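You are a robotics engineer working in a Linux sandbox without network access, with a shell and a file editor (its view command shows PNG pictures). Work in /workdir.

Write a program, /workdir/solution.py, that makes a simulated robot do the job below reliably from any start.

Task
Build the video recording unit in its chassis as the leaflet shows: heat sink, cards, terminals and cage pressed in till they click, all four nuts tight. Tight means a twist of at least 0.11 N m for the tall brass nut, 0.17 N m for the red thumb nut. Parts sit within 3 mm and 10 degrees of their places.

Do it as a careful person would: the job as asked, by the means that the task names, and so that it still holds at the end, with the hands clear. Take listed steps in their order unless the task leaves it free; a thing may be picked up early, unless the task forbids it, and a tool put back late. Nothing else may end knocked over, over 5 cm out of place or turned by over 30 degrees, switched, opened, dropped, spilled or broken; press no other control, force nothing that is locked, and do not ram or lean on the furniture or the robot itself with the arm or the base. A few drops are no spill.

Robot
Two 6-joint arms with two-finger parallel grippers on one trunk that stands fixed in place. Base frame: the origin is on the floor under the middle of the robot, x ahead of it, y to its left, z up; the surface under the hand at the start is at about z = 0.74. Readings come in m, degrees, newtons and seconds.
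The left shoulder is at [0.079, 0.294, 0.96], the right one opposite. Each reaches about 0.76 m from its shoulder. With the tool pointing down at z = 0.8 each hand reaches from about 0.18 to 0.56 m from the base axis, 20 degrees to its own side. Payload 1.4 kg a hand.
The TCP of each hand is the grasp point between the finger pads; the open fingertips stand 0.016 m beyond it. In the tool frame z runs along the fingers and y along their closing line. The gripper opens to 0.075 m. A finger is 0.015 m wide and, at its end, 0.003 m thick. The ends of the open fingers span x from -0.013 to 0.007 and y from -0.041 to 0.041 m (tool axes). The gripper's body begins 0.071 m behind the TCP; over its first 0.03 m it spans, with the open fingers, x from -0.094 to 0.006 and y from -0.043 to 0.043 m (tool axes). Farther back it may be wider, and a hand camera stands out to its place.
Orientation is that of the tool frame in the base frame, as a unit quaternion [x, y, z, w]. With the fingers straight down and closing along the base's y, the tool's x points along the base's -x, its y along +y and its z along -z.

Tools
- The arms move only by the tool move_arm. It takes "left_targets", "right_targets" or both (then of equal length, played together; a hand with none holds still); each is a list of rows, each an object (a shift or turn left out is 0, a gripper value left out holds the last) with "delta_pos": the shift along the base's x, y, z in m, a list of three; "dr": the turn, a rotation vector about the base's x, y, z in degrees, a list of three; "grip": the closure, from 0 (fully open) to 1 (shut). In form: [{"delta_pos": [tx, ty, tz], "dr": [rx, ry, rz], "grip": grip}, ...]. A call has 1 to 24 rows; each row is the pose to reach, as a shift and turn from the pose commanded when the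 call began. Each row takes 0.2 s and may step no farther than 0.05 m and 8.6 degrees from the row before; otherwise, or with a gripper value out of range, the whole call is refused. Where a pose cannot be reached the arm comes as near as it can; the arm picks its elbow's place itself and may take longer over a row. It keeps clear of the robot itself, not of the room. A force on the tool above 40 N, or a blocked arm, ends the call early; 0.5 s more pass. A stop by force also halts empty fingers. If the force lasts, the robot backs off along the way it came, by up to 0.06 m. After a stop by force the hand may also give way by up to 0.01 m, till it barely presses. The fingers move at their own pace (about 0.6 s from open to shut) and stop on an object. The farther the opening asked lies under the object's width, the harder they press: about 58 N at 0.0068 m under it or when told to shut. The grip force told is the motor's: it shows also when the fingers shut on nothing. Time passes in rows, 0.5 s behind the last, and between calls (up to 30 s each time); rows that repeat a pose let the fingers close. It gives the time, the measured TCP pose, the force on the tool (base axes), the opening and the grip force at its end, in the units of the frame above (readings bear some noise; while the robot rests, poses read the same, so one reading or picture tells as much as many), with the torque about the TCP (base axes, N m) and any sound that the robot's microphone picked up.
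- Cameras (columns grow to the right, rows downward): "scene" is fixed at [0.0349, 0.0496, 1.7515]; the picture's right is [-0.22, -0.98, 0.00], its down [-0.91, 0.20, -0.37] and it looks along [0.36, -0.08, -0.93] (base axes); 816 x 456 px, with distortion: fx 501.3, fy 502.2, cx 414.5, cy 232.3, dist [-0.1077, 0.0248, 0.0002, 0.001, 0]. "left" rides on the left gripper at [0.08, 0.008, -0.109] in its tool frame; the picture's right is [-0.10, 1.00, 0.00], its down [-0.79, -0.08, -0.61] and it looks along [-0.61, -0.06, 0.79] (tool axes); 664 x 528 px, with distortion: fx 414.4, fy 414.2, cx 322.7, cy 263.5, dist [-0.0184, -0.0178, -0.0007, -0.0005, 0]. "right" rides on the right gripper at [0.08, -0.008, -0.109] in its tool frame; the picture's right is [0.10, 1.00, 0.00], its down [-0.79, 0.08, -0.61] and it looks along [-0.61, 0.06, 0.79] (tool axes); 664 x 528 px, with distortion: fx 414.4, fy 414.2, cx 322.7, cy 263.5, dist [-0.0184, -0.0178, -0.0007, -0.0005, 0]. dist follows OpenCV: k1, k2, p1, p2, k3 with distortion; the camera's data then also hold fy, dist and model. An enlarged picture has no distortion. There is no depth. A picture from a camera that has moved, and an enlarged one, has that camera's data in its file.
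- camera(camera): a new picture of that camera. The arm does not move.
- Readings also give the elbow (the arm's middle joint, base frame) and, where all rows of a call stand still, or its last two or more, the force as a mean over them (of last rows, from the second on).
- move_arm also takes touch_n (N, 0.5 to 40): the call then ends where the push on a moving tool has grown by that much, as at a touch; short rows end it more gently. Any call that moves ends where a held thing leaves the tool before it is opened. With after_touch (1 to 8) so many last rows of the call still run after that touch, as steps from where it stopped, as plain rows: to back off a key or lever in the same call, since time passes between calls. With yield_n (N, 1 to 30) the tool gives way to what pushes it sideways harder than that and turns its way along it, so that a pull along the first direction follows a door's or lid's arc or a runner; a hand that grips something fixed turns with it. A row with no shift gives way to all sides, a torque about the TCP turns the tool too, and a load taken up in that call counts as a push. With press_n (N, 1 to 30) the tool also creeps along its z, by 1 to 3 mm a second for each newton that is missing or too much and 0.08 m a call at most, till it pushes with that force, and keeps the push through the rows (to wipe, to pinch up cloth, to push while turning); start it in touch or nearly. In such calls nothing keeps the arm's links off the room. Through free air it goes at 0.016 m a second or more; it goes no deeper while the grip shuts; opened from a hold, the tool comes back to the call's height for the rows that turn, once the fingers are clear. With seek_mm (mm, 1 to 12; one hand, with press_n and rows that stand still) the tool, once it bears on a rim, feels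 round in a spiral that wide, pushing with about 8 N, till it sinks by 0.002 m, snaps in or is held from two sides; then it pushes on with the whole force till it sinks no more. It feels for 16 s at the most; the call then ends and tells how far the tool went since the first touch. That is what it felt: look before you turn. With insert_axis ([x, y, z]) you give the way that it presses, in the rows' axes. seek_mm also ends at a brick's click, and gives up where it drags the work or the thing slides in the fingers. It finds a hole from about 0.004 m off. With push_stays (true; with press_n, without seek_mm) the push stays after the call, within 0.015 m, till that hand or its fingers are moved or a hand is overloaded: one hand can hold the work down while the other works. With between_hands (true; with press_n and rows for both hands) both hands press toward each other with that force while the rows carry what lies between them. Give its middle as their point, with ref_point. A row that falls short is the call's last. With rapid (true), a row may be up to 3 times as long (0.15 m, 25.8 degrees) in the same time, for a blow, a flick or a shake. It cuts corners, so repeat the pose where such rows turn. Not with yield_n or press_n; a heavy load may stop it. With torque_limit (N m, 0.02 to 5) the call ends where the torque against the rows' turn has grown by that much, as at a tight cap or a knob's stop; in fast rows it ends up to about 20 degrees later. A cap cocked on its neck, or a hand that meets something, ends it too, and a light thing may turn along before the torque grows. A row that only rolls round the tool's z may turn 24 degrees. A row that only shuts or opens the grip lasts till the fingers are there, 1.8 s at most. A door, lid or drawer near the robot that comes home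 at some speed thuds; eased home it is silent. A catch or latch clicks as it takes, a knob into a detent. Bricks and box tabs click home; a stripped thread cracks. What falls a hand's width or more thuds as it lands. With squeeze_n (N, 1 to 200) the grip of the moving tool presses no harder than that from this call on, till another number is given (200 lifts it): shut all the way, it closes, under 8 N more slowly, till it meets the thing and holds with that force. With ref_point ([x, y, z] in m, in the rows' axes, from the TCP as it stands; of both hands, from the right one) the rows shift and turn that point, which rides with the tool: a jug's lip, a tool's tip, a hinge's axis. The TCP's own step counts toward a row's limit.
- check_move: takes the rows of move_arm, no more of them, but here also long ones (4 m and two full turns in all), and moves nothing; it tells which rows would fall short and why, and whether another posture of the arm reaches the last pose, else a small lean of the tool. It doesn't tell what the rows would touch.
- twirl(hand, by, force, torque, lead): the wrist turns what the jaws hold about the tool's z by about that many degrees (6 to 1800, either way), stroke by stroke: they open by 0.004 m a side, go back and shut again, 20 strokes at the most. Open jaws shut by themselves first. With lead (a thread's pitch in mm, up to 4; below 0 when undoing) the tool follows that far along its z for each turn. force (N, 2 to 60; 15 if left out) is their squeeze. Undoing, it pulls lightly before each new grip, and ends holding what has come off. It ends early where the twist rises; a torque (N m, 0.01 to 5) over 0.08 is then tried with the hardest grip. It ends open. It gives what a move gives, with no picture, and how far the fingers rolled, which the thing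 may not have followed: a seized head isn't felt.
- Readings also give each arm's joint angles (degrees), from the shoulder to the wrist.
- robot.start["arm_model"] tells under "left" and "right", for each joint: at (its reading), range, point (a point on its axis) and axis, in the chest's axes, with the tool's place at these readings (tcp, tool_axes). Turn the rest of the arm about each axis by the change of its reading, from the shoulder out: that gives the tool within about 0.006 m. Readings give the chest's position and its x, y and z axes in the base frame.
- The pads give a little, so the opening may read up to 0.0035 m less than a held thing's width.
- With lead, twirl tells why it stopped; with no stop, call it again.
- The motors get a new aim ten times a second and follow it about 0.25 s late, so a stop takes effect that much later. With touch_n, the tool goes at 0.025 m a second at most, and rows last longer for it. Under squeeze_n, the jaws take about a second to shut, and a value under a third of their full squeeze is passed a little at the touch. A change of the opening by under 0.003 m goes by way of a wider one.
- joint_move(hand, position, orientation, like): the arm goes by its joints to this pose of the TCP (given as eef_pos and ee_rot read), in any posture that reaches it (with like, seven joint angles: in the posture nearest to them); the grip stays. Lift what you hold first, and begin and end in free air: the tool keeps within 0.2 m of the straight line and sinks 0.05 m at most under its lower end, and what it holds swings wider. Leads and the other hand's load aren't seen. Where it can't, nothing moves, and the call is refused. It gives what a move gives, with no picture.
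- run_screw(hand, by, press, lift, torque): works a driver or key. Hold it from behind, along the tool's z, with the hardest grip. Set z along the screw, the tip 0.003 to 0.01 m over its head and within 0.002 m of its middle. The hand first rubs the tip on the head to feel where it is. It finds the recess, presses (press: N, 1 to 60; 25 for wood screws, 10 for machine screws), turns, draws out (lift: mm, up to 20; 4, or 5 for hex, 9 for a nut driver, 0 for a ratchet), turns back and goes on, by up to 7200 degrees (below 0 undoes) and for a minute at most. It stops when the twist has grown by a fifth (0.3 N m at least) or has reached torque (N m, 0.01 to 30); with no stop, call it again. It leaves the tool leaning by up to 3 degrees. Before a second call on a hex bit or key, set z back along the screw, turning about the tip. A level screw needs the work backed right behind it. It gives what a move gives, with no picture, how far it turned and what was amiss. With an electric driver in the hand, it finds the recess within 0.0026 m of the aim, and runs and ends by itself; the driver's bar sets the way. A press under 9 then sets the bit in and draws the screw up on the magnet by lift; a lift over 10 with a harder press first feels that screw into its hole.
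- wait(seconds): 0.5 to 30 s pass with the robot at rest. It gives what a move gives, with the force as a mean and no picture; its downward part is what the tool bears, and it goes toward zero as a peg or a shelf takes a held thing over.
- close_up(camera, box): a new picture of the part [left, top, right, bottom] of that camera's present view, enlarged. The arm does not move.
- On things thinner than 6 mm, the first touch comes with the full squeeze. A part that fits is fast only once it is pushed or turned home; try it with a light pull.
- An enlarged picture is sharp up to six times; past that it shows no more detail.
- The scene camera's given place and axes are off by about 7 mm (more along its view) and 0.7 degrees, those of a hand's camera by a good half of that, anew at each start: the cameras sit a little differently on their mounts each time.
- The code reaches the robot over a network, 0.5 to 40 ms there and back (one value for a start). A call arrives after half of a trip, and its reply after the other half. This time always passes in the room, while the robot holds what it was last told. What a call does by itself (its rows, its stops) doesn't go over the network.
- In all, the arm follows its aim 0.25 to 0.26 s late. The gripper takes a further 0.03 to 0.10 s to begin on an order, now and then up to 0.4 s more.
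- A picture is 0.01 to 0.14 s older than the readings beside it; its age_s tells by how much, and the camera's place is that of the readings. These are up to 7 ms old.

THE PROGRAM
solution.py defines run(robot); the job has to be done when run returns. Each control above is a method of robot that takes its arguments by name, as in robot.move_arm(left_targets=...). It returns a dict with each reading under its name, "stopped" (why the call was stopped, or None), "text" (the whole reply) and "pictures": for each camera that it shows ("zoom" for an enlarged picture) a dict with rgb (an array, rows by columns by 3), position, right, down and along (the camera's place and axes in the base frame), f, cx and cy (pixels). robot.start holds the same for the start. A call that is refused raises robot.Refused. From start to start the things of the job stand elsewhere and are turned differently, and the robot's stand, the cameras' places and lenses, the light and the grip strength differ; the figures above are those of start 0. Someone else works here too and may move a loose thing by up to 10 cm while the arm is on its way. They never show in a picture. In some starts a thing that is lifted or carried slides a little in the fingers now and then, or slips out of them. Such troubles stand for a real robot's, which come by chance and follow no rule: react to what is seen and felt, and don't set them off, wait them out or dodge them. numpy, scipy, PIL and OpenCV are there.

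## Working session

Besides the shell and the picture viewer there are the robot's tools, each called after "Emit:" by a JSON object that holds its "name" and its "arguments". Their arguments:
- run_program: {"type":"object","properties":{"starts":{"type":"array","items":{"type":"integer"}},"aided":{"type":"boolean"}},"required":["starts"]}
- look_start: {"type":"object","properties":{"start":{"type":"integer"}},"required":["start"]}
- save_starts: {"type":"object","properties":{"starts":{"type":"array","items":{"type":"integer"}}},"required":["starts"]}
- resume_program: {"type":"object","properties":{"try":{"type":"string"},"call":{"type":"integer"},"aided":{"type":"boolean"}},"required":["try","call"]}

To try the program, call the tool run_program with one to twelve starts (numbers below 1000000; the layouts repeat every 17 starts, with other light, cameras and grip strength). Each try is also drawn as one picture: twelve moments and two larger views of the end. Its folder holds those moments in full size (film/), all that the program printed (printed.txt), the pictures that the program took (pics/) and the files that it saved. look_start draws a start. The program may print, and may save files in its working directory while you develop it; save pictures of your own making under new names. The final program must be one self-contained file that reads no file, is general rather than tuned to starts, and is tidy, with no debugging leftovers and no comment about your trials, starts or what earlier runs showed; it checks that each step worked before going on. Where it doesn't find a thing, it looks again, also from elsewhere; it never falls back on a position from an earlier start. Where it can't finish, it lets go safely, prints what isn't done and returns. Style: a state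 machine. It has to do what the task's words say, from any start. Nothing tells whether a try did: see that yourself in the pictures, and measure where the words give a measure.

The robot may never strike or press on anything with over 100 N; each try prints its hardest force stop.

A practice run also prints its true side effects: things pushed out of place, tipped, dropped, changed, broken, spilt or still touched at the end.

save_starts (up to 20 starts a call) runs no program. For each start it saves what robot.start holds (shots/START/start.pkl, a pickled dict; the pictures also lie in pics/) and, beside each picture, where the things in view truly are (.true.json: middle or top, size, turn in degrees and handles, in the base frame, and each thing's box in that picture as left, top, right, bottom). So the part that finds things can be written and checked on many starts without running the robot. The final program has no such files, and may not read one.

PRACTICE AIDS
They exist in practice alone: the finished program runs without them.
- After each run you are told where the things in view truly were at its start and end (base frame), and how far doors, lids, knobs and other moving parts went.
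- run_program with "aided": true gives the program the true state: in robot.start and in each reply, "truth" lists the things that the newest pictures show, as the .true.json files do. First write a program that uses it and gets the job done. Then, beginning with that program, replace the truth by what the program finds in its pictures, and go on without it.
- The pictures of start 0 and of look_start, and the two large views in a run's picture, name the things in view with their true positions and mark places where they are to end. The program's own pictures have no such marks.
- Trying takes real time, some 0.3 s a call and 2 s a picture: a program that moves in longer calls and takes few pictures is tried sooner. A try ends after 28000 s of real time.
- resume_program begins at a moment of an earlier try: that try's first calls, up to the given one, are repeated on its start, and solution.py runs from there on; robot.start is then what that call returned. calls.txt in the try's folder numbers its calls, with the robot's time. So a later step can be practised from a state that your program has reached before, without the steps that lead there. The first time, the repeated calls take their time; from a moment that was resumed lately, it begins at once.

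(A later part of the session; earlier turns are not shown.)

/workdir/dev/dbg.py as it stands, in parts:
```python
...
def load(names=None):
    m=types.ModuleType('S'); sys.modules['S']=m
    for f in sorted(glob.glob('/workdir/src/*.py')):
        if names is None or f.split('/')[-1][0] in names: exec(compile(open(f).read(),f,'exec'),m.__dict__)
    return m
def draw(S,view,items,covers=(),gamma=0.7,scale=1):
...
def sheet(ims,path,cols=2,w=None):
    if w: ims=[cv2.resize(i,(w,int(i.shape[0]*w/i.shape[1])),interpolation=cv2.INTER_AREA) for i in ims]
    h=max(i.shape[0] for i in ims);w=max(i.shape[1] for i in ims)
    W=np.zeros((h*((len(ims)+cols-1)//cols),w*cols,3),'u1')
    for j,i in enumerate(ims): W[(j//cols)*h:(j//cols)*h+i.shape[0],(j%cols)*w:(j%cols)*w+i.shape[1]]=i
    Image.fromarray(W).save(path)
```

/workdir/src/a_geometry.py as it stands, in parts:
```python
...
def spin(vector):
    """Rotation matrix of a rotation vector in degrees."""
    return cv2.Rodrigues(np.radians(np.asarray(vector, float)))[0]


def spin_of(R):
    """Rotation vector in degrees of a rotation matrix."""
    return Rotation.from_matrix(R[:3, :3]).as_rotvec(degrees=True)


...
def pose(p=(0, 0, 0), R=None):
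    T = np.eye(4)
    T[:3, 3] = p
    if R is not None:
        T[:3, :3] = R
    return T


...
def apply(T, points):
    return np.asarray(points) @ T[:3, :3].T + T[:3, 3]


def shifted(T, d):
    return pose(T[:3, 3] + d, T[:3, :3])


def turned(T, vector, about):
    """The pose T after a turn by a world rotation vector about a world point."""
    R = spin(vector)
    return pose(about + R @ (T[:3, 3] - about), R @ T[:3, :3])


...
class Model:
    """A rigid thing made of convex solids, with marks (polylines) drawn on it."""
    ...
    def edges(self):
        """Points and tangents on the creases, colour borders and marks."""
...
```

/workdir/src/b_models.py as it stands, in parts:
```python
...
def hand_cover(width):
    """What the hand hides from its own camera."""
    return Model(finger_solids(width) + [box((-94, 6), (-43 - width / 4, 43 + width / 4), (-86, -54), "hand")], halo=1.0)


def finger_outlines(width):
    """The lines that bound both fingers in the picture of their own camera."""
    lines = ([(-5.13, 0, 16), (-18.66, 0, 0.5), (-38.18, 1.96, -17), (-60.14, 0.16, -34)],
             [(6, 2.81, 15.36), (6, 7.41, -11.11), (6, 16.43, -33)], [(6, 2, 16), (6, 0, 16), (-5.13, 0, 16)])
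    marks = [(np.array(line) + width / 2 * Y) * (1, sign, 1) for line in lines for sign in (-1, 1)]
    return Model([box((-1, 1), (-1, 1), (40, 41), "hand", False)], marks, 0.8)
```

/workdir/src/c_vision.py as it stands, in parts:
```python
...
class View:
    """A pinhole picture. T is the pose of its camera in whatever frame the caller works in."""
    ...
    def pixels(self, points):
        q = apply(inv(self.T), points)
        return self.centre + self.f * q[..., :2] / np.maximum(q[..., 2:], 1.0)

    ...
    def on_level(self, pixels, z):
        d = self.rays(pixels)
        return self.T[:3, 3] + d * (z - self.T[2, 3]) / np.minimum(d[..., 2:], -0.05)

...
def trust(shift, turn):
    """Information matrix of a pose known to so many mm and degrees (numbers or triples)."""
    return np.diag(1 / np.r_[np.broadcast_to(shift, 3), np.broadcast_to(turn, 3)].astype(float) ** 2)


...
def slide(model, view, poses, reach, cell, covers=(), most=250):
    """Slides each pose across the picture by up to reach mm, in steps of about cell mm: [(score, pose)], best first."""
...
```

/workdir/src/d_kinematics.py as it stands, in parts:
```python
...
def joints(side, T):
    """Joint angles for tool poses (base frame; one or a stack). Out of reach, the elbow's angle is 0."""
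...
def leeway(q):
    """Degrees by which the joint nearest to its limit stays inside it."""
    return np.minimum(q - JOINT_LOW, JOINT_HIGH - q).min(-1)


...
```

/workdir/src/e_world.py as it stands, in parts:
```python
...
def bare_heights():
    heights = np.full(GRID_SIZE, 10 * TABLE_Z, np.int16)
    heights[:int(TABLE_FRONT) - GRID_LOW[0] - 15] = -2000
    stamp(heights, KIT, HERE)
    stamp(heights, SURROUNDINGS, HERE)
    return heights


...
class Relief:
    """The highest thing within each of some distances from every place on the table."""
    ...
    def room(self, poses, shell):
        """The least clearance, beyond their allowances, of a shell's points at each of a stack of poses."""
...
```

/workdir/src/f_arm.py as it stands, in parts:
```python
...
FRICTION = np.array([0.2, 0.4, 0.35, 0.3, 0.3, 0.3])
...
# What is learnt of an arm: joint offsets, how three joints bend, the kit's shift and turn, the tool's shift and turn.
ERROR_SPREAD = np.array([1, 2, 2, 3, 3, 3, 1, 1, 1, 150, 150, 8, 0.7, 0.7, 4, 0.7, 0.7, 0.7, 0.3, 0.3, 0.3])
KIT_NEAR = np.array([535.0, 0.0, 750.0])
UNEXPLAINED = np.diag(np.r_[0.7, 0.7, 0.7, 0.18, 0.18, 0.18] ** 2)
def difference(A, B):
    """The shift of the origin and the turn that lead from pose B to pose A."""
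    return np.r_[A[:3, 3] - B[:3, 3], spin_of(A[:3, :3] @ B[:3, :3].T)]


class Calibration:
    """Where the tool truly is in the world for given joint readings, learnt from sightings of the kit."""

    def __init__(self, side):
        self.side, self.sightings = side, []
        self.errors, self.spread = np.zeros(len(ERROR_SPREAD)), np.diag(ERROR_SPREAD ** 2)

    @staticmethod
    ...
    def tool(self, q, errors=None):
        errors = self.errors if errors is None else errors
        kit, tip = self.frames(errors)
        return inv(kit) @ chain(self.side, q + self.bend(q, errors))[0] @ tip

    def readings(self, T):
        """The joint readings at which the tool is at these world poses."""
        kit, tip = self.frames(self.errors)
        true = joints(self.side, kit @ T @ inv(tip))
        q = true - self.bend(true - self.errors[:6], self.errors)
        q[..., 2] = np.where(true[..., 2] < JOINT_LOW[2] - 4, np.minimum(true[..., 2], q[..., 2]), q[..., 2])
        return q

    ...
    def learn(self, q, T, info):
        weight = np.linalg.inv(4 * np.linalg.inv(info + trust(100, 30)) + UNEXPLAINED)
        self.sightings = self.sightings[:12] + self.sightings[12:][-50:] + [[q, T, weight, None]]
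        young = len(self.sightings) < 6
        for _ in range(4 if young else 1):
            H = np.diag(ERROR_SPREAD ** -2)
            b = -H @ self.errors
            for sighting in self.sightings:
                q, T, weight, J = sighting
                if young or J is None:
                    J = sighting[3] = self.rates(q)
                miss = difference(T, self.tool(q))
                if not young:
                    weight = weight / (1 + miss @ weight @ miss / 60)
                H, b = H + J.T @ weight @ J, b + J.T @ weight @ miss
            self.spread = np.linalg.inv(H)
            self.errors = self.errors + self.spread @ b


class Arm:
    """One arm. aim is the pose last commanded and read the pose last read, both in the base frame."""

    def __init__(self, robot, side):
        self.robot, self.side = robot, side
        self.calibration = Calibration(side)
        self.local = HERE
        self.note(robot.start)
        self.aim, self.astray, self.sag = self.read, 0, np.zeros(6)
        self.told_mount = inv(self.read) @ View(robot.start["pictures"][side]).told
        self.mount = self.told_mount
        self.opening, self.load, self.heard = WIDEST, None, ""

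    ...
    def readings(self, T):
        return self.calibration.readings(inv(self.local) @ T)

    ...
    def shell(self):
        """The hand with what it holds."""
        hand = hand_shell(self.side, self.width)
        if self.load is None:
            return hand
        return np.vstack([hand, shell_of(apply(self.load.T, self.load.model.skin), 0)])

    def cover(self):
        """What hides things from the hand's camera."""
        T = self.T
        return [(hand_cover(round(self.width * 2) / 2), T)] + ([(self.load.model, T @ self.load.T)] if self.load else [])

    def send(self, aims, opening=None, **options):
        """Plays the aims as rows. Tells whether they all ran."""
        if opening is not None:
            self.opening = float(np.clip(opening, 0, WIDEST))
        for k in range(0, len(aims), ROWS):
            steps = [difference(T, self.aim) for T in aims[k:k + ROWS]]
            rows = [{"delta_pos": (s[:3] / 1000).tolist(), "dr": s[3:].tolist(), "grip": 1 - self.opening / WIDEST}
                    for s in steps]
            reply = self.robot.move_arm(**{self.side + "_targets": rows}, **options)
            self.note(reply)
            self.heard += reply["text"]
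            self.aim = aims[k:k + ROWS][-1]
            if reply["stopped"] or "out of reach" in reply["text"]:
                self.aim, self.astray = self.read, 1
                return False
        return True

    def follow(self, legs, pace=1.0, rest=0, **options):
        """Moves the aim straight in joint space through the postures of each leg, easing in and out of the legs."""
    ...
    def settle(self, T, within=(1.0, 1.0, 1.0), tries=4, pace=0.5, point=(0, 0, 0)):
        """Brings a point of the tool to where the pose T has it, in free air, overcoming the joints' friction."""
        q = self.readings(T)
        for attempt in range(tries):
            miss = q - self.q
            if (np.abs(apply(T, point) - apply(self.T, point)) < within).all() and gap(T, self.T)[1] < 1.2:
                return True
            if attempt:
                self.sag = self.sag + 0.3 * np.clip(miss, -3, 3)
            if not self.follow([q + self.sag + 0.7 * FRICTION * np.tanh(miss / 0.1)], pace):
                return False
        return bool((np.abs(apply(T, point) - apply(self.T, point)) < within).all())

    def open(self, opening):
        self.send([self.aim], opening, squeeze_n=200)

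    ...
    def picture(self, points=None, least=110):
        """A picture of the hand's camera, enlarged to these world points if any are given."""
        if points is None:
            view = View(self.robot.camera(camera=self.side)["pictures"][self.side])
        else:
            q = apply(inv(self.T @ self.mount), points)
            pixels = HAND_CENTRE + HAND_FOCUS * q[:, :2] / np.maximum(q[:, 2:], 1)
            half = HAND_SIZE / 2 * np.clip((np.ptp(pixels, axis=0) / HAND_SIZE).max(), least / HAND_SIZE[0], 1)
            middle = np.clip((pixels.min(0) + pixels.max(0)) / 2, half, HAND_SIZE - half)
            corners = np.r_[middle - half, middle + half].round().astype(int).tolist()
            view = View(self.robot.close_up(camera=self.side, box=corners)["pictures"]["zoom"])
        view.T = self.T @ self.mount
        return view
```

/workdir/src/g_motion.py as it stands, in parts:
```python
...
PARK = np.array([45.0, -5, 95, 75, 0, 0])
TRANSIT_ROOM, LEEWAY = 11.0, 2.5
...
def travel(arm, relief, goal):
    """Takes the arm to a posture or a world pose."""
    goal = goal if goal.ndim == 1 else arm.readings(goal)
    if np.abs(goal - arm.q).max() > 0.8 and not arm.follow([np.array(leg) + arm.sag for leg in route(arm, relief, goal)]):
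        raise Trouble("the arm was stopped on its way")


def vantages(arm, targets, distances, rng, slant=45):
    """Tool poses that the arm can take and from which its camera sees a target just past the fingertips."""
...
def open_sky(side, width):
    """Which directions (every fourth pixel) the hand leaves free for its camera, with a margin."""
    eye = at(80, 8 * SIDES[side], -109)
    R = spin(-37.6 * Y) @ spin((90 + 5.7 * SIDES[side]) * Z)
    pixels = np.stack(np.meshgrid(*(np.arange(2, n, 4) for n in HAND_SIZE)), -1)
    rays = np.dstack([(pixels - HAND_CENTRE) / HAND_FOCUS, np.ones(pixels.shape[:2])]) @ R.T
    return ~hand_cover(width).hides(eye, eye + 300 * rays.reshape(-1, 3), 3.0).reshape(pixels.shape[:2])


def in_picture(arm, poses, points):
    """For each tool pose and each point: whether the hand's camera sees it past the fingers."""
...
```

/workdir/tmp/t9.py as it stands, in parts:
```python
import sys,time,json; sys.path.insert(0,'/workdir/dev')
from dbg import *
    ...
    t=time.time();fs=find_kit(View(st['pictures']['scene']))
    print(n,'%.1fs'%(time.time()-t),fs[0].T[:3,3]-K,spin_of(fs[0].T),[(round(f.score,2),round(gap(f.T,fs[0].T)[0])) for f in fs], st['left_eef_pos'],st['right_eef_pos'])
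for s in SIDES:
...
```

```bash
cd /workdir; python - <<'EOF'
s=open('/workdir/src/g_motion.py').read()
s=s.replace("R = spin(-37.6 * Y) @ spin((90 + 5.7 * SIDES[side]) * Z)","R = spin(5.7 * SIDES[side] * Z) @ spin(-37.6 * Y) @ spin(90 * Z)")
open('/workdir/src/g_motion.py','w').write(s)
s=open('/workdir/src/f_arm.py').read()
s=s.replace('''    def __init__(self, side):
        self.side, self.sightings = side, []
        self.errors, self.spread = np.zeros(len(ERROR_SPREAD)), np.diag(ERROR_SPREAD ** 2)
''','''    def __init__(self, side, kit):
        self.side, self.sightings = side, []
        self.guess = np.r_[np.zeros(9), kit[:3, 3] - KIT_NEAR, spin_of(kit), np.zeros(6)]
        self.errors, self.spread = self.guess, np.diag(ERROR_SPREAD ** 2)
''').replace("b = -H @ self.errors","b = H @ (self.guess - self.errors)").replace("150, 150, 8, 0.7, 0.7, 4,","15, 15, 8, 0.6, 0.6, 1,")
s=s.replace('''    def __init__(self, robot, side):
        self.robot, self.side = robot, side
        self.calibration = Calibration(side)''','''    def __init__(self, robot, side, kit):
        self.robot, self.side = robot, side
        self.calibration = Calibration(side, kit)''')
s=s.replace("if not self.follow([q + self.sag + 0.7 * FRICTION * np.tanh(miss / 0.1)], pace):","if not self.follow([[q + self.sag + 0.7 * FRICTION * np.tanh(miss / 0.1)]], pace):")
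s=s.replace('''                view = View(self.robot.close_up''','XX')
open('/workdir/src/f_arm.py','w').write(s)
EOF
cat > src/h_sight.py <<'EOF'

# ------------------------------------------------------------------------------------------- sightings of the kit

FINGER_BOX = [175, 150, 495, 404]
KIT_FOUND = 0.42


def find_kit(view):
    """The pose of the mat with the chassis in a picture of the scene camera (base frame)."""
    grid = [pose(KIT_NEAR + (x, y, 0), spin(a * Z)) for x in range(-120, 121, 60) for y in range(-150, 151, 60)
            for a in (-4, 0, 4)]
    starts = [pose(view.on_level(view.pixels(T[:3, 3]), KIT_NEAR[2]), T[:3, :3])
              for _, T in slide(KIT, view, grid, 36, 4, most=500)[:5]]
    return max((fit(KIT, [view], T, trust((20, 20, 8), (0.7, 0.7, 4)), (5, 3, 2)) for T in starts), key=lambda f: f.score)


def measure_mount(arm):
    """Learns how the hand's camera truly sits, from the outline of the fingers at two openings."""
    eye, found = arm.told_mount[:3, 3], None
    for opening in (22, WIDEST):
        arm.open(opening)
        view = View(arm.robot.close_up(camera=arm.side, box=FINGER_BOX)["pictures"]["zoom"], arm.told_mount)
        model = finger_outlines(arm.width)
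        model.middle = np.zeros(3)
        if found is None:
            starts = slide(model, view, [pose(d * arm.told_mount[:3, 2]) for d in range(-12, 13, 3)], 14, 0.6)[:4]
            found = max((fit(model, [view], T, trust(5, 0.4), (1.5, 1, 0.6, 0.4, 0.25), about=eye, anchor=HERE)
                         for _, T in starts), key=lambda f: f.score)
        else:
            found = fit(model, [view], found.T, found.info, (1, 0.6, 0.4, 0.25), about=apply(found.T, eye))
    arm.mount = inv(found.T) @ arm.told_mount
    return found.score


def register(arm, view, covers, model=KIT):
    """Corrects a view's pose and the arm's calibration by the fixed things in the picture. Gives the fit's score."""
    T, eye = arm.T, view.T[:3, 3]
    covers = [*arm.cover(), *covers]
    doubt = arm.calibration.doubt(arm.q)
    prior = np.linalg.inv(6 * doubt)
    scale = np.sqrt(np.trace(doubt[:3, :3]) + 20 * np.trace(doubt[3:, 3:]))
    best = fit(model, [view], HERE, prior, (1.6, 1, 0.6, 0.4), covers, T[:3, 3], most=300) if scale < 5 else Fit(HERE)
    if best.score < KIT_FOUND + 0.1 and scale > 3:
        turns = np.linspace(-1, 1, 5) * min(scale / 3, 8) if scale > 10 else [0]
        starts = slide(model, view, [turned(HERE, a * view.T[:3, 2], eye) for a in turns], min(3 * scale, 75), 3, covers)
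        for _, start in starts[:3]:
            found = fit(model, [view], start, prior, (4, 2.5, 1.5, 1, 0.6, 0.4), covers, T[:3, 3], HERE, 300)
            best = max(best, found, key=lambda f: f.score)
            if best.score > KIT_FOUND + 0.15:
                break
    if best.score > KIT_FOUND and best.count > 60:
        true = inv(best.T) @ T
        arm.calibration.learn(arm.q, true, best.info - prior)
        modelled = arm.calibration.tool(arm.q)
        miss = np.linalg.solve(best.info - prior + np.linalg.inv(UNEXPLAINED), (best.info - prior) @ difference(true, modelled))
        arm.local = shifted(turned(HERE, miss[3:], modelled[:3, 3]), miss[:3])
        view.T = arm.T @ arm.mount
    return best.score
EOF
cat > dev/collect.py <<'EOF'
from dbg import *
import time
S=load('abcdefgh');globals().update({k:v for k,v in S.__dict__.items() if not k.startswith('_')})
FOG=Model([box((-330,140),(-380,430),(0,92),'fog')])
class Spy:
    def __init__(s,r): s.r=r;s.start=r.start;s.Refused=r.Refused;s.n=0;s.last=None
    def __getattr__(s,k):
        def f(**kw):
            s.n+=1;x=getattr(s.r,k)(**kw);s.last=x
            if x.get('stopped') or 'out of reach' in x['text']: print('!!',k,x['text'][:400])
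            return x
        return f
def run(robot):
    robot=Spy(robot);log=[];rng=np.random.default_rng(0)
    tr={t['name']:t for t in robot.start['truth']}
    K=np.array(tr['dust filter']['centre'])*1000+(195,-17.85,0);K[2]=750
    view=View(robot.start['pictures']['scene'])
    kit=find_kit(view).T
    arms={s:Arm(robot,s,kit) for s in SIDES}
    fog=Relief([(FOG,HERE)])
    def save(name,arm,v,**kw):
        f=f'p{len(log):04d}.png';Image.fromarray(v.rgb).save(f)
        log.append(dict(name=name,side=arm.side,pic=f,f=v.f,centre=v.centre,T=v.T,tool=arm.T,width=arm.width,truth=robot.last.get('truth'),K=K,**kw))
    cells=np.array([(x,y,0) for x in range(-300,136,15) for y in range(-345,406,15)],float)
    cells=cells[(bare_heights()[tuple((cells[:,:2]-GRID_LOW).astype(int).T)]<150)&((np.abs(cells[:,0])>70)|(np.abs(cells[:,1])>100))]
    todo=np.ones(len(cells),bool);zoomed=[]
    travel(arms['right'],fog,PARK*(-1,1,1,1,1,1))
    for s,g in SIDES.items():
        arm=arms[s];t0=time.time()
        print(s,'mount %.2f'%measure_mount(arm),difference(arm.mount,arm.told_mount))
        mine=g*(cells[:,1]-20)>=0
        for n in range(9):
            want=todo&mine
            if want.sum()<3: break
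            targets=cells[rng.choice(np.flatnonzero(want),600)] if n else np.tile([-70.,g*70,0],(300,1))
            P=vantages(arm,targets,(280,420),rng,35)[:200]
            P=P[fog.room(P,arm.shell())>TRANSIT_ROOM]
            eyes=(P@arm.mount)[:,:3,3];way=eyes[:,None]-cells;d=np.linalg.norm(way,axis=2)
            seen=in_picture(arm,P,cells)&(d<470)&(way[...,2]/d>.62)
            gain=(seen&want).sum(1)/(1+np.abs(arm.readings(P)-arm.q).max(1)/300)
            k=gain.argmax();travel(arm,fog,P[k])
            v=arm.picture();before=arm.T;sc=register(arm,v,[])
            print(s,n,len(P),'seen',(seen[k]&want).sum(),'of',want.sum(),'score %.2f'%sc,difference(arm.T,before),'%.0fs'%(time.time()-t0))
            save('survey',arm,v,score=sc)
            if sc>KIT_FOUND: todo&=~in_picture(arm,arm.T[None],cells)[0]|~seen[k]
            for t in robot.last['truth']:
                c=np.array(t['centre'])*1000-K;r=np.linalg.norm(t['size'])*500
                if t['name'] in('video disk','coin cell','dust filter','memory card') and K[1]%100>50: continue
                pts=c+r*np.vstack([np.eye(3),-np.eye(3)])
                if sc>KIT_FOUND and in_picture(arm,arm.T[None],pts)[0].mean()>.8 and not any(np.linalg.norm(c-z)<3 for z in zoomed):
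                    zoomed.append(c);save('zoom',arm,arm.picture(c+(r+12)*np.vstack([np.eye(3),-np.eye(3)])),thing=t)
        if g>0:
            for x,y,yaw in itertools.product((130,170),(0,120,-60),(0,-70,70)):
                T=pose((x,y,765),spin(yaw*Z)@DOWN);q=joints(s,T)
                if leeway(q)<2: continue
                d=difference(T,arm.aim)
                r=robot.check_move(left_targets=[dict(delta_pos=list(d[:3]/1000),dr=list(d[3:]))]);log.append(dict(name='check',at=(x,y,yaw),text=r['text']))
        travel(arm,fog,PARK*(g,1,1,1,1,1))
    log.append(dict(name='end',cal={s:(a.calibration.errors,a.mount) for s,a in arms.items()}))
    pickle.dump(log,open('log.pkl','wb'))
EOF
cat > solution.py <<'EOF'
import sys; sys.path.insert(0,'/workdir/dev')
from collect import run
EOF
cat > tmp/fake.py <<'EOF'
import sys,time,json; sys.path.insert(0,'/workdir/dev')
import collect
from collect import *
st=pickle.load(open('shots/2/start.pkl','rb'))
st['truth']=json.load(open('shots/2/pics/000_scene.true.json'))['things']
class Fake:
    Refused=Exception
    def __init__(s): s.start=st;s.T={k:pose(1000*np.array(st[k+'_eef_pos']),Rotation.from_quat(st[k+'_ee_rot']).as_matrix()) for k in SIDES};s.w={k:.075 for k in SIDES};s.rows=0
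    def rep(s):
        r=dict(text='',stopped=None,truth=st['truth'])
        for k in SIDES: r[k+'_eef_pos']=s.T[k][:3,3]/1000;r[k+'_ee_rot']=Rotation.from_matrix(s.T[k][:3,:3]).as_quat();r[k+'_width']=s.w[k]
        return r
    def move_arm(s,**kw):
        for k in SIDES:
            if k+'_targets' in kw:
                P=[s.T[k]]+[pose(s.T[k][:3,3]+1000*np.array(r['delta_pos']),spin(r['dr'])@s.T[k][:3,:3]) for r in kw[k+'_targets']]
                g=np.array(list(map(gap,P,P[1:]))).max(0);assert g[0]<50 and g[1]<8.6,g
                s.T[k]=P[-1];s.w[k]=.075*(1-kw[k+'_targets'][-1]['grip']);s.rows+=len(P)-1
        return s.rep()
    def check_move(s,**kw): return s.rep()
    def camera(s,camera): return dict(pictures={camera:st['pictures'][camera]},text='',truth=st['truth'])
    def close_up(s,camera,box): return dict(pictures={'zoom':st['pictures'][camera]},text='',truth=st['truth'])
collect.register=lambda *a:.6
import os;os.makedirs('tmp/fake',exist_ok=True);os.chdir('tmp/fake')
f=Fake();run(f);print(f.rows)
EOF
OMP_NUM_THREADS=1 python tmp/fake.py
```

```text
left mount 0.05 [ 2.3  -8.95 -2.07  0.23 -0.04  0.04]
left 0 10 seen 281 of 620 score 0.60 [0. 0. 0. 0. 0. 0.] 0s
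left 1 120 seen 210 of 339 score 0.60 [0. 0. 0. 0. 0. 0.] 1s
left 2 118 seen 87 of 129 score 0.60 [0. 0. 0. 0. 0. 0.] 2s
left 3 53 seen 11 of 42 score 0.60 [0. 0. 0. 0. 0. 0.] 3sTraceback (most recent call last):
  File "/workdir/tmp/fake.py", line 25, in <module>
    f=Fake();run(f);print(f.rows)
             ~~~^^^
  File "/workdir/dev/collect.py", line 41, in run
    k=gain.argmax();travel(arm,fog,P[k])
ValueError: attempt to get argmax of an empty sequence
```

```bash
cd /workdir; sed -i 's/P=vantages(arm,targets,(280,420),rng,35)\[:200\]/P=vantages(arm,targets,(250,400),rng,48)[:200]/; s/np.tile(\[-70.,g\*70,0\],(300,1))/np.tile([-70.,g*70,0],(600,1))/; s/            eyes=(P@arm.mount)/            if not len(P): print("left over",cells[want]);break\n            eyes=(P@arm.mount)/' dev/collect.py; OMP_NUM_THREADS=1 python tmp/fake.py
```

```text
left mount 0.05 [ 2.3  -8.95 -2.07  0.23 -0.04  0.04]
left 0 50 seen 292 of 620 score 0.60 [0. 0. 0. 0. 0. 0.] 1s
left 1 148 seen 216 of 328 score 0.60 [0. 0. 0. 0. 0. 0.] 2s
left 2 169 seen 64 of 112 score 0.60 [0. 0. 0. 0. 0. 0.] 3s
left 3 146 seen 36 of 48 score 0.60 [0. 0. 0. 0. 0. 0.] 3s
left 4 159 seen 8 of 12 score 0.60 [0. 0. 0. 0. 0. 0.] 4s
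left 5 29 seen 3 of 4 score 0.60 [0. 0. 0. 0. 0. 0.] 4s
right mount 0.08 [-14.33  19.73   7.82  -0.68  -0.23   0.21]
right 0 122 seen 248 of 484 score 0.60 [0. 0. 0. 0. 0. 0.] 1s
right 1 151 seen 187 of 236 score 0.60 [0. 0. 0. 0. 0. 0.] 1s
right 2 170 seen 39 of 49 score 0.60 [0. 0. 0. 0. 0. 0.] 2s
right 3 186 seen 10 of 10 score 0.60 [0. 0. 0. 0. 0. 0.] 2s
116
```

Emit:
{"name": "run_program", "arguments": {"starts": [2,3], "aided": true}}

```text
start 2: the program ran to its end; ended at 55 s after 57 calls; force stops 0; side effects: none; picture: runs/009_start2/film.png
truly, at the start (base frame, m): main board middle [0.636, 0.11, 0.765], turned -22.0 degrees; coin cell middle [0.439, -0.035, 0.76], turned -90.0 degrees; cooling fan middle [0.334, -0.329, 0.765], turned 158.0 degrees; dust filter middle [0.415, -0.095, 0.778], turned -90.0 degrees; video disk middle [0.45, -0.27, 0.785], turned -90.0 degrees; video disk middle [0.45, -0.335, 0.785], turned -90.0 degrees; recorder lid middle [0.618, -0.338, 0.791], turned -90.0 degrees; tall brass nut middle [0.74, 0.107, 0.751], turned -59.0 degrees; tall brass nut middle [0.478, -0.086, 0.761], turned 90.0 degrees; heat sink middle [0.51, 0.189, 0.757], turned -45.0 degrees; memory card middle [0.535, 0.055, 0.764], turned -90.0 degrees; power card middle [0.414, 0.198, 0.747], turned -109.0 degrees; alarm terminal middle [0.337, 0.017, 0.749], turned 120.0 degrees; alarm terminal middle [0.442, -0.078, 0.759], turned 163.0 degrees; disk cage middle [0.346, -0.12, 0.768], turned 11.0 degrees; red thumb nut middle [0.408, -0.222, 0.757], turned -37.0 degrees
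truly, at the end (base frame, m): main board middle [0.636, 0.11, 0.765], turned -22.0 degrees; coin cell middle [0.439, -0.035, 0.76], turned -90.0 degrees; cooling fan middle [0.334, -0.329, 0.765], turned 158.0 degrees; dust filter middle [0.415, -0.095, 0.778], turned -90.0 degrees; video disk middle [0.45, -0.27, 0.785], turned -90.0 degrees; video disk middle [0.45, -0.335, 0.785], turned -90.0 degrees; recorder lid middle [0.618, -0.338, 0.791], turned -90.0 degrees; tall brass nut middle [0.74, 0.107, 0.751], turned -59.0 degrees; tall brass nut middle [0.478, -0.086, 0.761], turned 90.0 degrees; memory card middle [0.535, 0.055, 0.764], turned -90.0 degrees; alarm terminal middle [0.337, 0.017, 0.749], turned 120.0 degrees; alarm terminal middle [0.442, -0.078, 0.759], turned 163.0 degrees; disk cage middle [0.346, -0.12, 0.768], turned 11.0 degrees; red thumb nut middle [0.408, -0.222, 0.757], turned -37.0 degrees; red thumb nut middle [0.383, -0.411, 0.757], turned 144.0 degrees; red t-shirt middle [0.47, -0.62, 0.773]
left mount 0.88 [-2.37 -2.17  5.12  0.31  0.13  0.02]
left 0 52 seen 302 of 620 score 0.67 [-1.58 24.39 -5.86  3.59  2.7  -7.84] 6s
left 1 170 seen 221 of 343 score 0.56 [-2.68 -4.3   3.73 -0.89  0.01  0.09] 11s
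left 2 149 seen 76 of 126 score 0.53 [-0.31 -2.51  1.31 -0.37 -0.04  0.09] 15s
left 3 83 seen 30 of 51 score 0.57 [-2.28 -2.59 -0.73 -0.33  0.17 -0.42] 22s
left 4 178 seen 16 of 21 score 0.54 [ 1.97  0.5   0.67 -0.19 -0.49  0.08] 25s
left 5 124 seen 5 of 5 score 0.57 [ 0.99 -0.22 -0.4   0.22 -0.08  0.07] 29s
right mount 0.81 [ 1.26 -1.48 -4.23  0.05  0.14  0.3 ]
right 0 116 seen 221 of 475 score 0.46 [ 3.61  8.74 -0.42 -0.39  0.87 -6.15] 6s
right 1 153 seen 198 of 268 score 0.21 [0. 0. 0. 0. 0. 0.] 8s
right 2 159 seen 190 of 268 score 0.55 [ 3.51  1.22 -1.91  0.62  0.75  0.17] 11s
right 3 48 seen 70 of 79 score 0.24 [0. 0. 0. 0. 0. 0.] 13s
right 4 66 seen 66 of 79 score 0.44 [  0.11  10.72 -29.86   0.87   2.86  -0.13] 15s
right 5 163 seen 11 of 13 score 0.51 [ 0.97 -3.23  4.77 -0.37  0.59  0.02] 18s

start 3: the program ran to its end; ended at 59 s after 63 calls; force stops 0; side effects: none; picture: runs/009_start3/film.png
truly, at the start (base frame, m): main board middle [0.492, 0.317, 0.765], turned -90.0 degrees; coin cell middle [0.289, 0.165, 0.76], turned -90.0 degrees; cooling fan middle [0.246, 0.309, 0.77], turned -88.0 degrees; dust filter middle [0.265, 0.105, 0.778], turned -90.0 degrees; video disk middle [0.3, -0.07, 0.785], turned -90.0 degrees; video disk middle [0.3, -0.135, 0.785], turned -90.0 degrees; recorder lid middle [0.468, -0.138, 0.791], turned -90.0 degrees; tall brass nut middle [0.24, 0.199, 0.761], turned -166.0 degrees; tall brass nut middle [0.244, 0.419, 0.751], turned -77.0 degrees; heat sink middle [0.238, 0.253, 0.759], turned 35.0 degrees; memory card middle [0.385, 0.255, 0.764], turned -90.0 degrees; power card middle [0.31, 0.394, 0.75], turned -112.0 degrees; alarm terminal middle [0.321, 0.331, 0.759], turned 95.0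 degrees; alarm terminal middle [0.329, 0.195, 0.759], turned 149.0 degrees; disk cage middle [0.3, 0.015, 0.77], turned -90.0 degrees; red thumb nut middle [0.206, -0.008, 0.757], turned -171.0 degrees
truly, at the end (base frame, m): main board middle [0.492, 0.317, 0.765], turned -90.0 degrees; coin cell middle [0.289, 0.165, 0.76], turned -90.0 degrees; cooling fan middle [0.246, 0.309, 0.77], turned -88.0 degrees; dust filter middle [0.265, 0.105, 0.778], turned -90.0 degrees; video disk middle [0.3, -0.07, 0.785], turned -90.0 degrees; video disk middle [0.3, -0.135, 0.785], turned -90.0 degrees; recorder lid middle [0.468, -0.138, 0.791], turned -90.0 degrees; tall brass nut middle [0.24, 0.199, 0.761], turned -166.0 degrees; tall brass nut middle [0.244, 0.419, 0.751], turned -77.0 degrees; heat sink middle [0.238, 0.253, 0.759], turned 35.0 degrees; memory card middle [0.385, 0.255, 0.764], turned -90.0 degrees; power card middle [0.31, 0.394, 0.75], turned -112.0 degrees; alarm terminal middle [0.321, 0.331, 0.759], turned 95.0 degrees; alarm terminal middle [0.329, 0.195, 0.759], turned 149.0 degrees; disk cage middle [0.3, 0.015, 0.77], turned -90.0 degrees; red thumb nut middle [0.206, -0.008, 0.757], turned -171.0 degrees
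left mount 0.83 [ 1.74 -0.5   1.11  0.07  0.12 -0.02]
left 0 168 seen 293 of 620 score 0.61 [-16.36   1.     0.02   2.9    1.5   -1.43] 5s
left 1 175 seen 237 of 349 score 0.57 [ 1.62 -2.08  0.93 -0.62 -0.1   0.22] 12s
left 2 158 seen 73 of 116 score 0.61 [-0.97 -0.24 -3.03 -0.07 -0.71  0.12] 16s
left 3 169 seen 20 of 43 score 0.59 [ 0.58  2.65  0.56  0.56  0.08 -0.05] 20s
left 4 169 seen 17 of 23 score 0.55 [ 0.16 -1.49  0.23 -0.52 -0.09 -0.4 ] 25s
left 5 83 seen 6 of 6 score 0.56 [-1.01  1.54 -2.62  0.47  0.11  0.57] 27s
right mount 0.88 [-0.42 -0.22  6.1   0.17  0.22 -0.1 ]
right 0 168 seen 206 of 472 score 0.36 [0. 0. 0. 0. 0. 0.] 7s
right 1 178 seen 326 of 472 score 0.38 [0. 0. 0. 0. 0. 0.] 9s
right 2 161 seen 372 of 472 score 0.48 [35.07 -1.09 -8.94  0.62  4.45 -0.26] 11s
right 3 146 seen 60 of 118 score 0.24 [0. 0. 0. 0. 0. 0.] 14s
right 4 117 seen 57 of 118 score 0.25 [0. 0. 0. 0. 0. 0.] 17s
right 5 110 seen 56 of 118 score 0.33 [0. 0. 0. 0. 0. 0.] 19s
right 6 124 seen 60 of 118 score 0.24 [0. 0. 0. 0. 0. 0.] 21s
right 7 118 seen 53 of 118 score 0.54 [-17.66  26.3   -9.61   3.91  -1.19  -0.86] 23s
right 8 143 seen 55 of 78 score 0.27 [0. 0. 0. 0. 0. 0.] 26s
```

```bash
cd /workdir; cat > dev/data.py <<'EOF'
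from dbg import *
import os
def views(S,run):
    L=pickle.load(open(f'{run}/log.pkl','rb'));out=[]
    for l in L:
        if 'pic' not in l: continue
        v=S.View(dict(rgb=np.array(Image.open(f"{run}/{l['pic']}")),f=l['f'],cx=l['centre'][0],cy=l['centre'][1],position=[0,0,0],right=[1,0,0],down=[0,1,0],along=[0,0,1]),l['T'])
        out.append((l,v))
    return out
EOF
cat > tmp/t10.py <<'EOF'
import sys,time,json; sys.path.insert(0,'/workdir/dev')
from data import *
S=load();globals().update({k:v for k,v in S.__dict__.items() if not k.startswith('_')})
V=[(l,v) for l,v in views(S,'runs/009_start3') if l['name']=='survey' and l['side']=='right']
sheet([draw(S,v,[(KIT,HERE)],[(hand_cover(75),l['tool'])]) for l,v in [V[i] for i in (0,1,2,7)]],'tmp/a.png',2)
for r in ('runs/009_start3',):
    for l in pickle.load(open(r+'/log.pkl','rb')):
        if l['name']=='check': print(l['at'],l['text'][:200])
EOF
rm -f tmp/a.png; OMP_NUM_THREADS=1 python tmp/t10.py
```

```text
(130, 0, 0) left hand would fall short: row 1 (row 1: the arm would meet the robot's body; short by 0.078 m and 13.0 degrees; no clear posture reaches the last pose from here)
(130, 0, -70) left hand would fall short: row 1 (row 1: the arm would meet the robot's body; short by 0.135 m and 7.0 degrees; no clear posture reaches the last pose from here)
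(130, 120, 0) left hand would fall short: row 1 (row 1: the arm would meet the robot's body; short by 0.07 m and 13.0 degrees; no clear posture reaches the last pose from here)
(130, 120, -70) left hand would fall short: row 1 (row 1: the arm would meet the robot's body; short by 0.12 m and 8.0 degrees; no clear posture reaches the last pose from here)
(130, -60, 0) left hand would fall short: row 1 (row 1: the arm would meet the robot's body; short by 0.084 m and 14.0 degrees; no clear posture reaches the last pose from here)
(130, -60, -70) left hand would fall short: row 1 (row 1: the arm would meet the robot's body; short by 0.144 m and 7.0 degrees; no clear posture reaches the last pose from here)
(170, 0, 0) every row is in reach
(170, 0, -70) left hand would fall short: row 1 (row 1: the arm would meet the robot's body; short by 0.086 m and 5.0 degrees; no clear posture reaches the last pose from here)
(170, 120, 0) every row is in reach
(170, 120, -70) left hand would fall short: row 1 (row 1: the arm would meet the robot's body; short by 0.075 m and 5.0 degrees; no clear posture reaches the last pose from here)
(170, -60, 0) every row is in reach
(170, -60, -70) left hand would fall short: row 1 (row 1: the arm would meet the robot's body; short by 0.092 m and 5.0 degrees; no clear posture reaches the last pose from here)
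```

View /workdir/tmp/a.png

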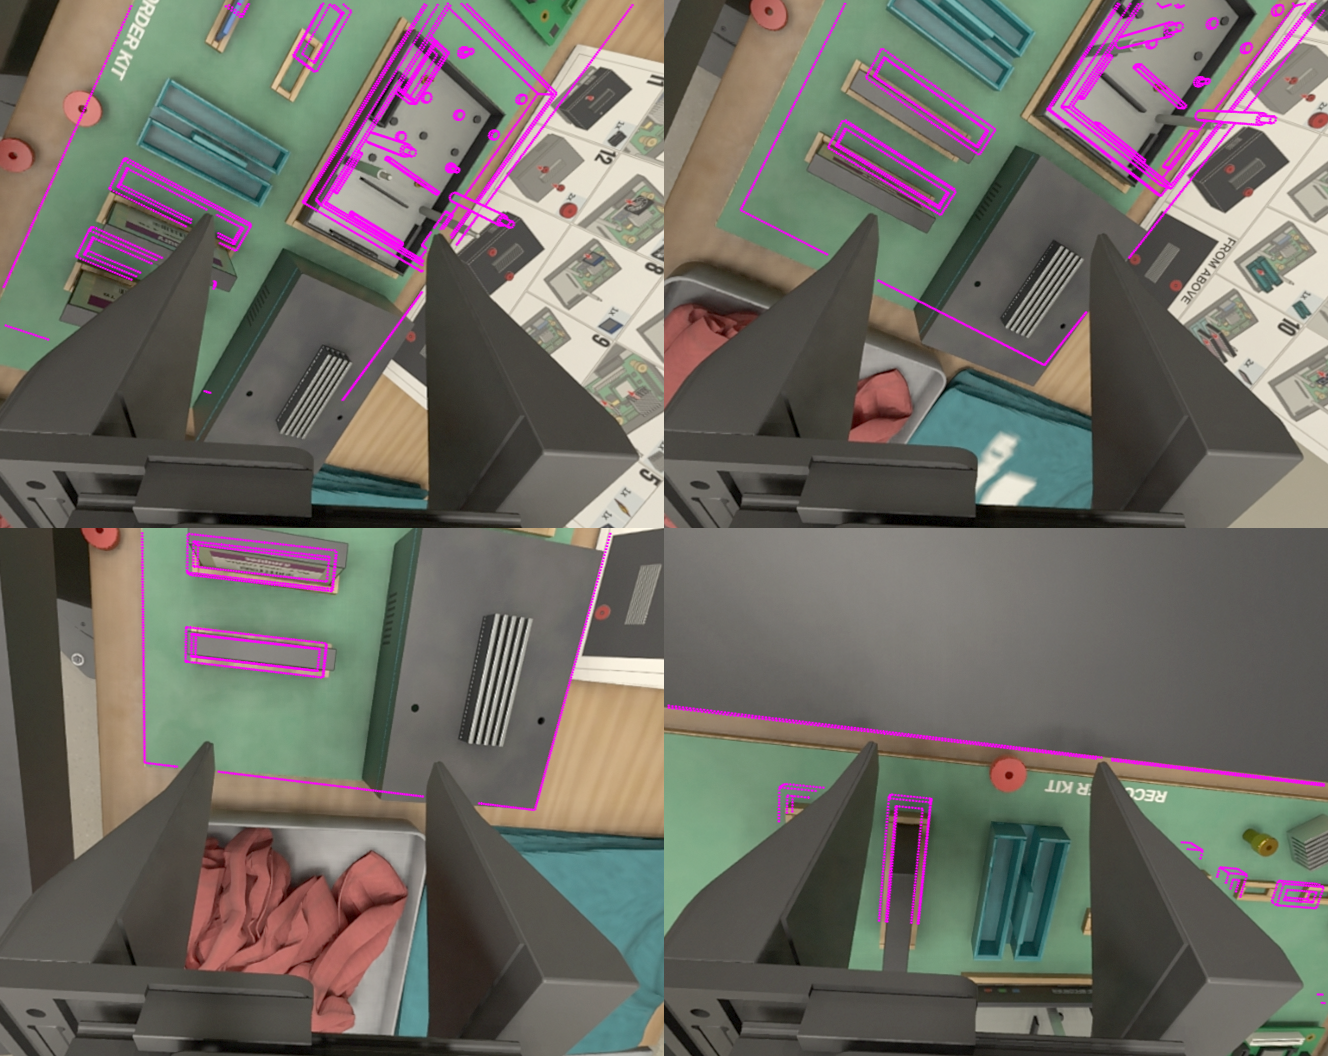

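```bash
cd /workdir; cat > tmp/t11.py <<'EOF'
import sys,time,json; sys.path.insert(0,'/workdir/dev')
from data import *
S=load();globals().update({k:v for k,v in S.__dict__.items() if not k.startswith('_')})
for run,side,idx in (('runs/009_start3','right',(0,1)),('runs/009_start2','right',(0,1)),('runs/009_start2','left',(0,))):
  V=[(l,v) for l,v in views(S,run) if l['name']=='survey' and l['side']==side]
  for i in idx:
    l,v=V[i];cov=[(hand_cover(75),l['tool'])];eye=v.T[:3,3];t=time.time()
    P=[shifted(turned(HERE,a*v.T[:3,2],eye),d*v.T[:3,2]) for a in np.arange(-15,16,2.5) for d in (-18,0,18)]
    st=slide(KIT,v,P,80,3,cov,most=200);t1=time.time()-t
    fs=[fit(KIT,[v],T,trust(30,10),(4,2.5,1.5,1,.6),cov,l['tool'][:3,3],HERE,300) for s,T in st[:4]]
    print(run,side,i,'%.1f %.1f'%(t1,time.time()-t),[round(s,3) for s,_ in st[:6]],[(round(f.score,2),f.count) for f in fs],difference(inv(fs[0].T)@l['tool'],l['tool']))
EOF
OMP_NUM_THREADS=1 python tmp/t11.py
```

```text
runs/009_start3 right 0 0.8 1.2 [0.319, 0.312, 0.307, 0.292, 0.281, 0.275] [(0.64, 503), (0.59, 486), (0.63, 516), (0.37, 473)] [-21.7   10.58  13.5    3.92  -5.04  -0.66]
runs/009_start3 right 1 0.5 0.9 [0.319, 0.299, 0.283, 0.282, 0.269, 0.268] [(0.59, 583), (0.34, 578), (0.22, 578), (0.58, 577)] [-15.62   8.42   8.67   2.09  -5.96  -0.88]
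runs/009_start2 right 0 0.5 0.9 [0.41, 0.391, 0.357, 0.337, 0.335, 0.332] [(0.56, 507), (0.48, 506), (0.41, 493), (0.41, 502)] [-0.05  0.16  2.46 -0.19  0.25  0.07]
runs/009_start2 right 1 0.4 0.7 [0.289, 0.278, 0.276, 0.275, 0.274, 0.266] [(0.13, 493), (0.11, 493), (0.21, 456), (0.44, 579)] [ 19.92  94.19 -56.51   9.45  -4.06  -0.37]
runs/009_start2 left 0 0.4 0.8 [0.431, 0.354, 0.346, 0.328, 0.286, 0.286] [(0.66, 533), (0.66, 533), (0.68, 542), (0.66, 533)] [-0.02  0.43  0.07 -0.08  0.   -0.05]
```

```bash
cd /workdir; python - <<'EOF'
s=open('/workdir/src/h_sight.py').read()
s=s[:s.index('def register(')]+'''def register(arm, view, covers, model=KIT):
    """Corrects a view's pose and the arm's calibration by the fixed things in the picture. Gives the fit's score."""
    arm.local = HERE
    T = arm.T
    view.T = T @ arm.mount
    eye, sight, covers = view.T[:3, 3], view.T[:3, 2], [*arm.cover(), *covers]
    doubt = arm.calibration.doubt(arm.q)
    prior = np.linalg.inv(6 * doubt)
    turn = np.sqrt(np.trace(doubt[3:, 3:]) / 3)
    shift = np.hypot(np.sqrt(np.trace(doubt[:3, :3]) / 3), 4 * turn)
    best = fit(model, [view], HERE, prior, (1.6, 1, 0.6, 0.4), covers, T[:3, 3], most=300) if shift < 3 else Fit(HERE)
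    if best.score < KIT_FOUND + 0.08 and shift > 1.8:
        turns, depths = (step * np.arange(-n, n + 1) for step, n in ((2.5, min(int(1.8 * turn), 6)), (18, int(shift > 7))))
        poses = [shifted(turned(HERE, a * sight, eye), d * sight) for a in turns for d in depths]
        for _, start in slide(model, view, poses, min(5 * shift, 85), 3, covers, 200)[:4]:
            found = fit(model, [view], start, prior, (4, 2.5, 1.5, 1, 0.6, 0.4), covers, T[:3, 3], HERE, 300)
            best = max(best, found, key=lambda f: f.score)
            if best.score > KIT_FOUND + 0.15:
                break
    true = inv(best.T) @ T
    miss = difference(true, T)
    if best.score < KIT_FOUND or best.count < (300 if shift > 5 else 60) or miss @ np.linalg.solve(doubt, miss) > 60:
        return 0.0
    arm.calibration.learn(arm.q, true, best.info - prior)
    modelled = arm.calibration.tool(arm.q)
    seen = best.info - prior
    rest = np.linalg.solve(seen + np.linalg.inv(UNEXPLAINED), seen @ difference(true, modelled))
    arm.local = shifted(turned(HERE, rest[3:], modelled[:3, 3]), rest[:3])
    view.T = arm.T @ arm.mount
    return best.score


def chassis_vantage(arm, relief, earlier, rng):
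    """A tool pose from which the camera sees much of the kit, with a posture unlike the earlier ones."""
    targets = rng.uniform((-70, -40, 0), (0, 70, 0), (900, 3))
    poses = vantages(arm, targets, (240, 360), rng, 48)[:150]
    poses = poses[relief.room(poses, arm.shell()) > TRANSIT_ROOM]
    q = arm.readings(poses)
    novelty = np.min([np.linalg.norm(q - other, axis=1) for other in earlier] + [np.full(len(q), 45)], 0)
    return poses[np.argmax(in_picture(arm, poses, KIT.edges()[0][::15]).mean(1) * novelty)]
'''
open('/workdir/src/h_sight.py','w').write(s)
s=open('/workdir/dev/collect.py').read()
a=s.index("        for n in range(9):");b=s.index("            v=arm.picture()")
s=s[:a]+'''        earlier=[];out=[]
        for n in range(11):
            want=todo&mine
            if len(earlier)<3: P=chassis_vantage(arm,fog,earlier,rng)[None]
            elif want.sum()<3: break
            else:
                P=vantages(arm,cells[rng.choice(np.flatnonzero(want),600)],(250,400),rng,48)[:200]
                P=P[fog.room(P,arm.shell())>TRANSIT_ROOM]
            if not len(P): print("left over",cells[want]);break
            eyes=(P@arm.mount)[:,:3,3];way=eyes[:,None]-cells;d=np.linalg.norm(way,axis=2)
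            seen=in_picture(arm,P,cells)&(d<470)&(way[...,2]/d>.62)&(eyes[:,None,0]+kit[0,3]>170)
            gain=(seen&want).sum(1)/(1+np.abs(arm.readings(P)-arm.q).max(1)/300)
            k=gain.argmax();travel(arm,fog,P[k])
'''+s[b:]
s=s.replace("""            print(s,n,len(P),'seen',(seen[k]&want).sum(),'of',want.sum(),'score %.2f'%sc,difference(arm.T,before),'%.0fs'%(time.time()-t0))""","""            out.append('%d:%.2f(%.0f/%.1f)'%((want.sum(),sc)+gap(arm.T,before)))
            if sc: earlier.append(arm.q)
            ok=len(earlier)>=3 or sc>0""").replace("if sc>KIT_FOUND","if ok")
a=s.index("        if g>0:");b=s.index("        travel(arm,fog,PARK*(g")
s=s[:a]+'''        print(*out)
        if g>0 and os.getcwd().endswith('start3'):
            travel(arm,fog,pose(np.array([340,150,930.])-K,DOWN))
            for y,z,yaw,tilt in itertools.product((-100,0,100,200),(765,840,920),(-90,-45,0,45),(0,35)):
                P=[pose((x,y,z),spin(yaw*Z)@spin(-tilt*Y)@DOWN) for x in range(340,109,-10)]
                P=list(itertools.takewhile(lambda T:leeway(joints(s,T))>1,P))
                if len(P)<3: continue
                D=[difference(T,arm.aim) for T in P]
                r=robot.r.check_move(left_targets=[dict(delta_pos=list(d[:3]/1000),dr=list(d[3:])) for d in D]);log.append(dict(name='check',at=(y,z,yaw,tilt),P=P,text=r['text']))
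'''+s[b:]
s=s.replace('import time','import time,os')
open('/workdir/dev/collect.py','w').write(s)
EOF
OMP_NUM_THREADS=1 python tmp/fake.py
```

```text
left mount 0.05 [ 2.3  -8.95 -2.07  0.23 -0.04  0.04]
620:0.60(0/0.0) 473:0.60(0/0.0) 406:0.60(0/0.0) 379:0.60(0/0.0) 125:0.60(0/0.0) 52:0.60(0/0.0) 21:0.60(0/0.0) 13:0.60(0/0.0)
right mount 0.08 [-14.33  19.73   7.82  -0.68  -0.23   0.21]
470:0.60(0/0.0) 420:0.60(0/0.0) 331:0.60(0/0.0) 315:0.60(0/0.0) 47:0.60(0/0.0) 6:0.60(0/0.0)
180
```

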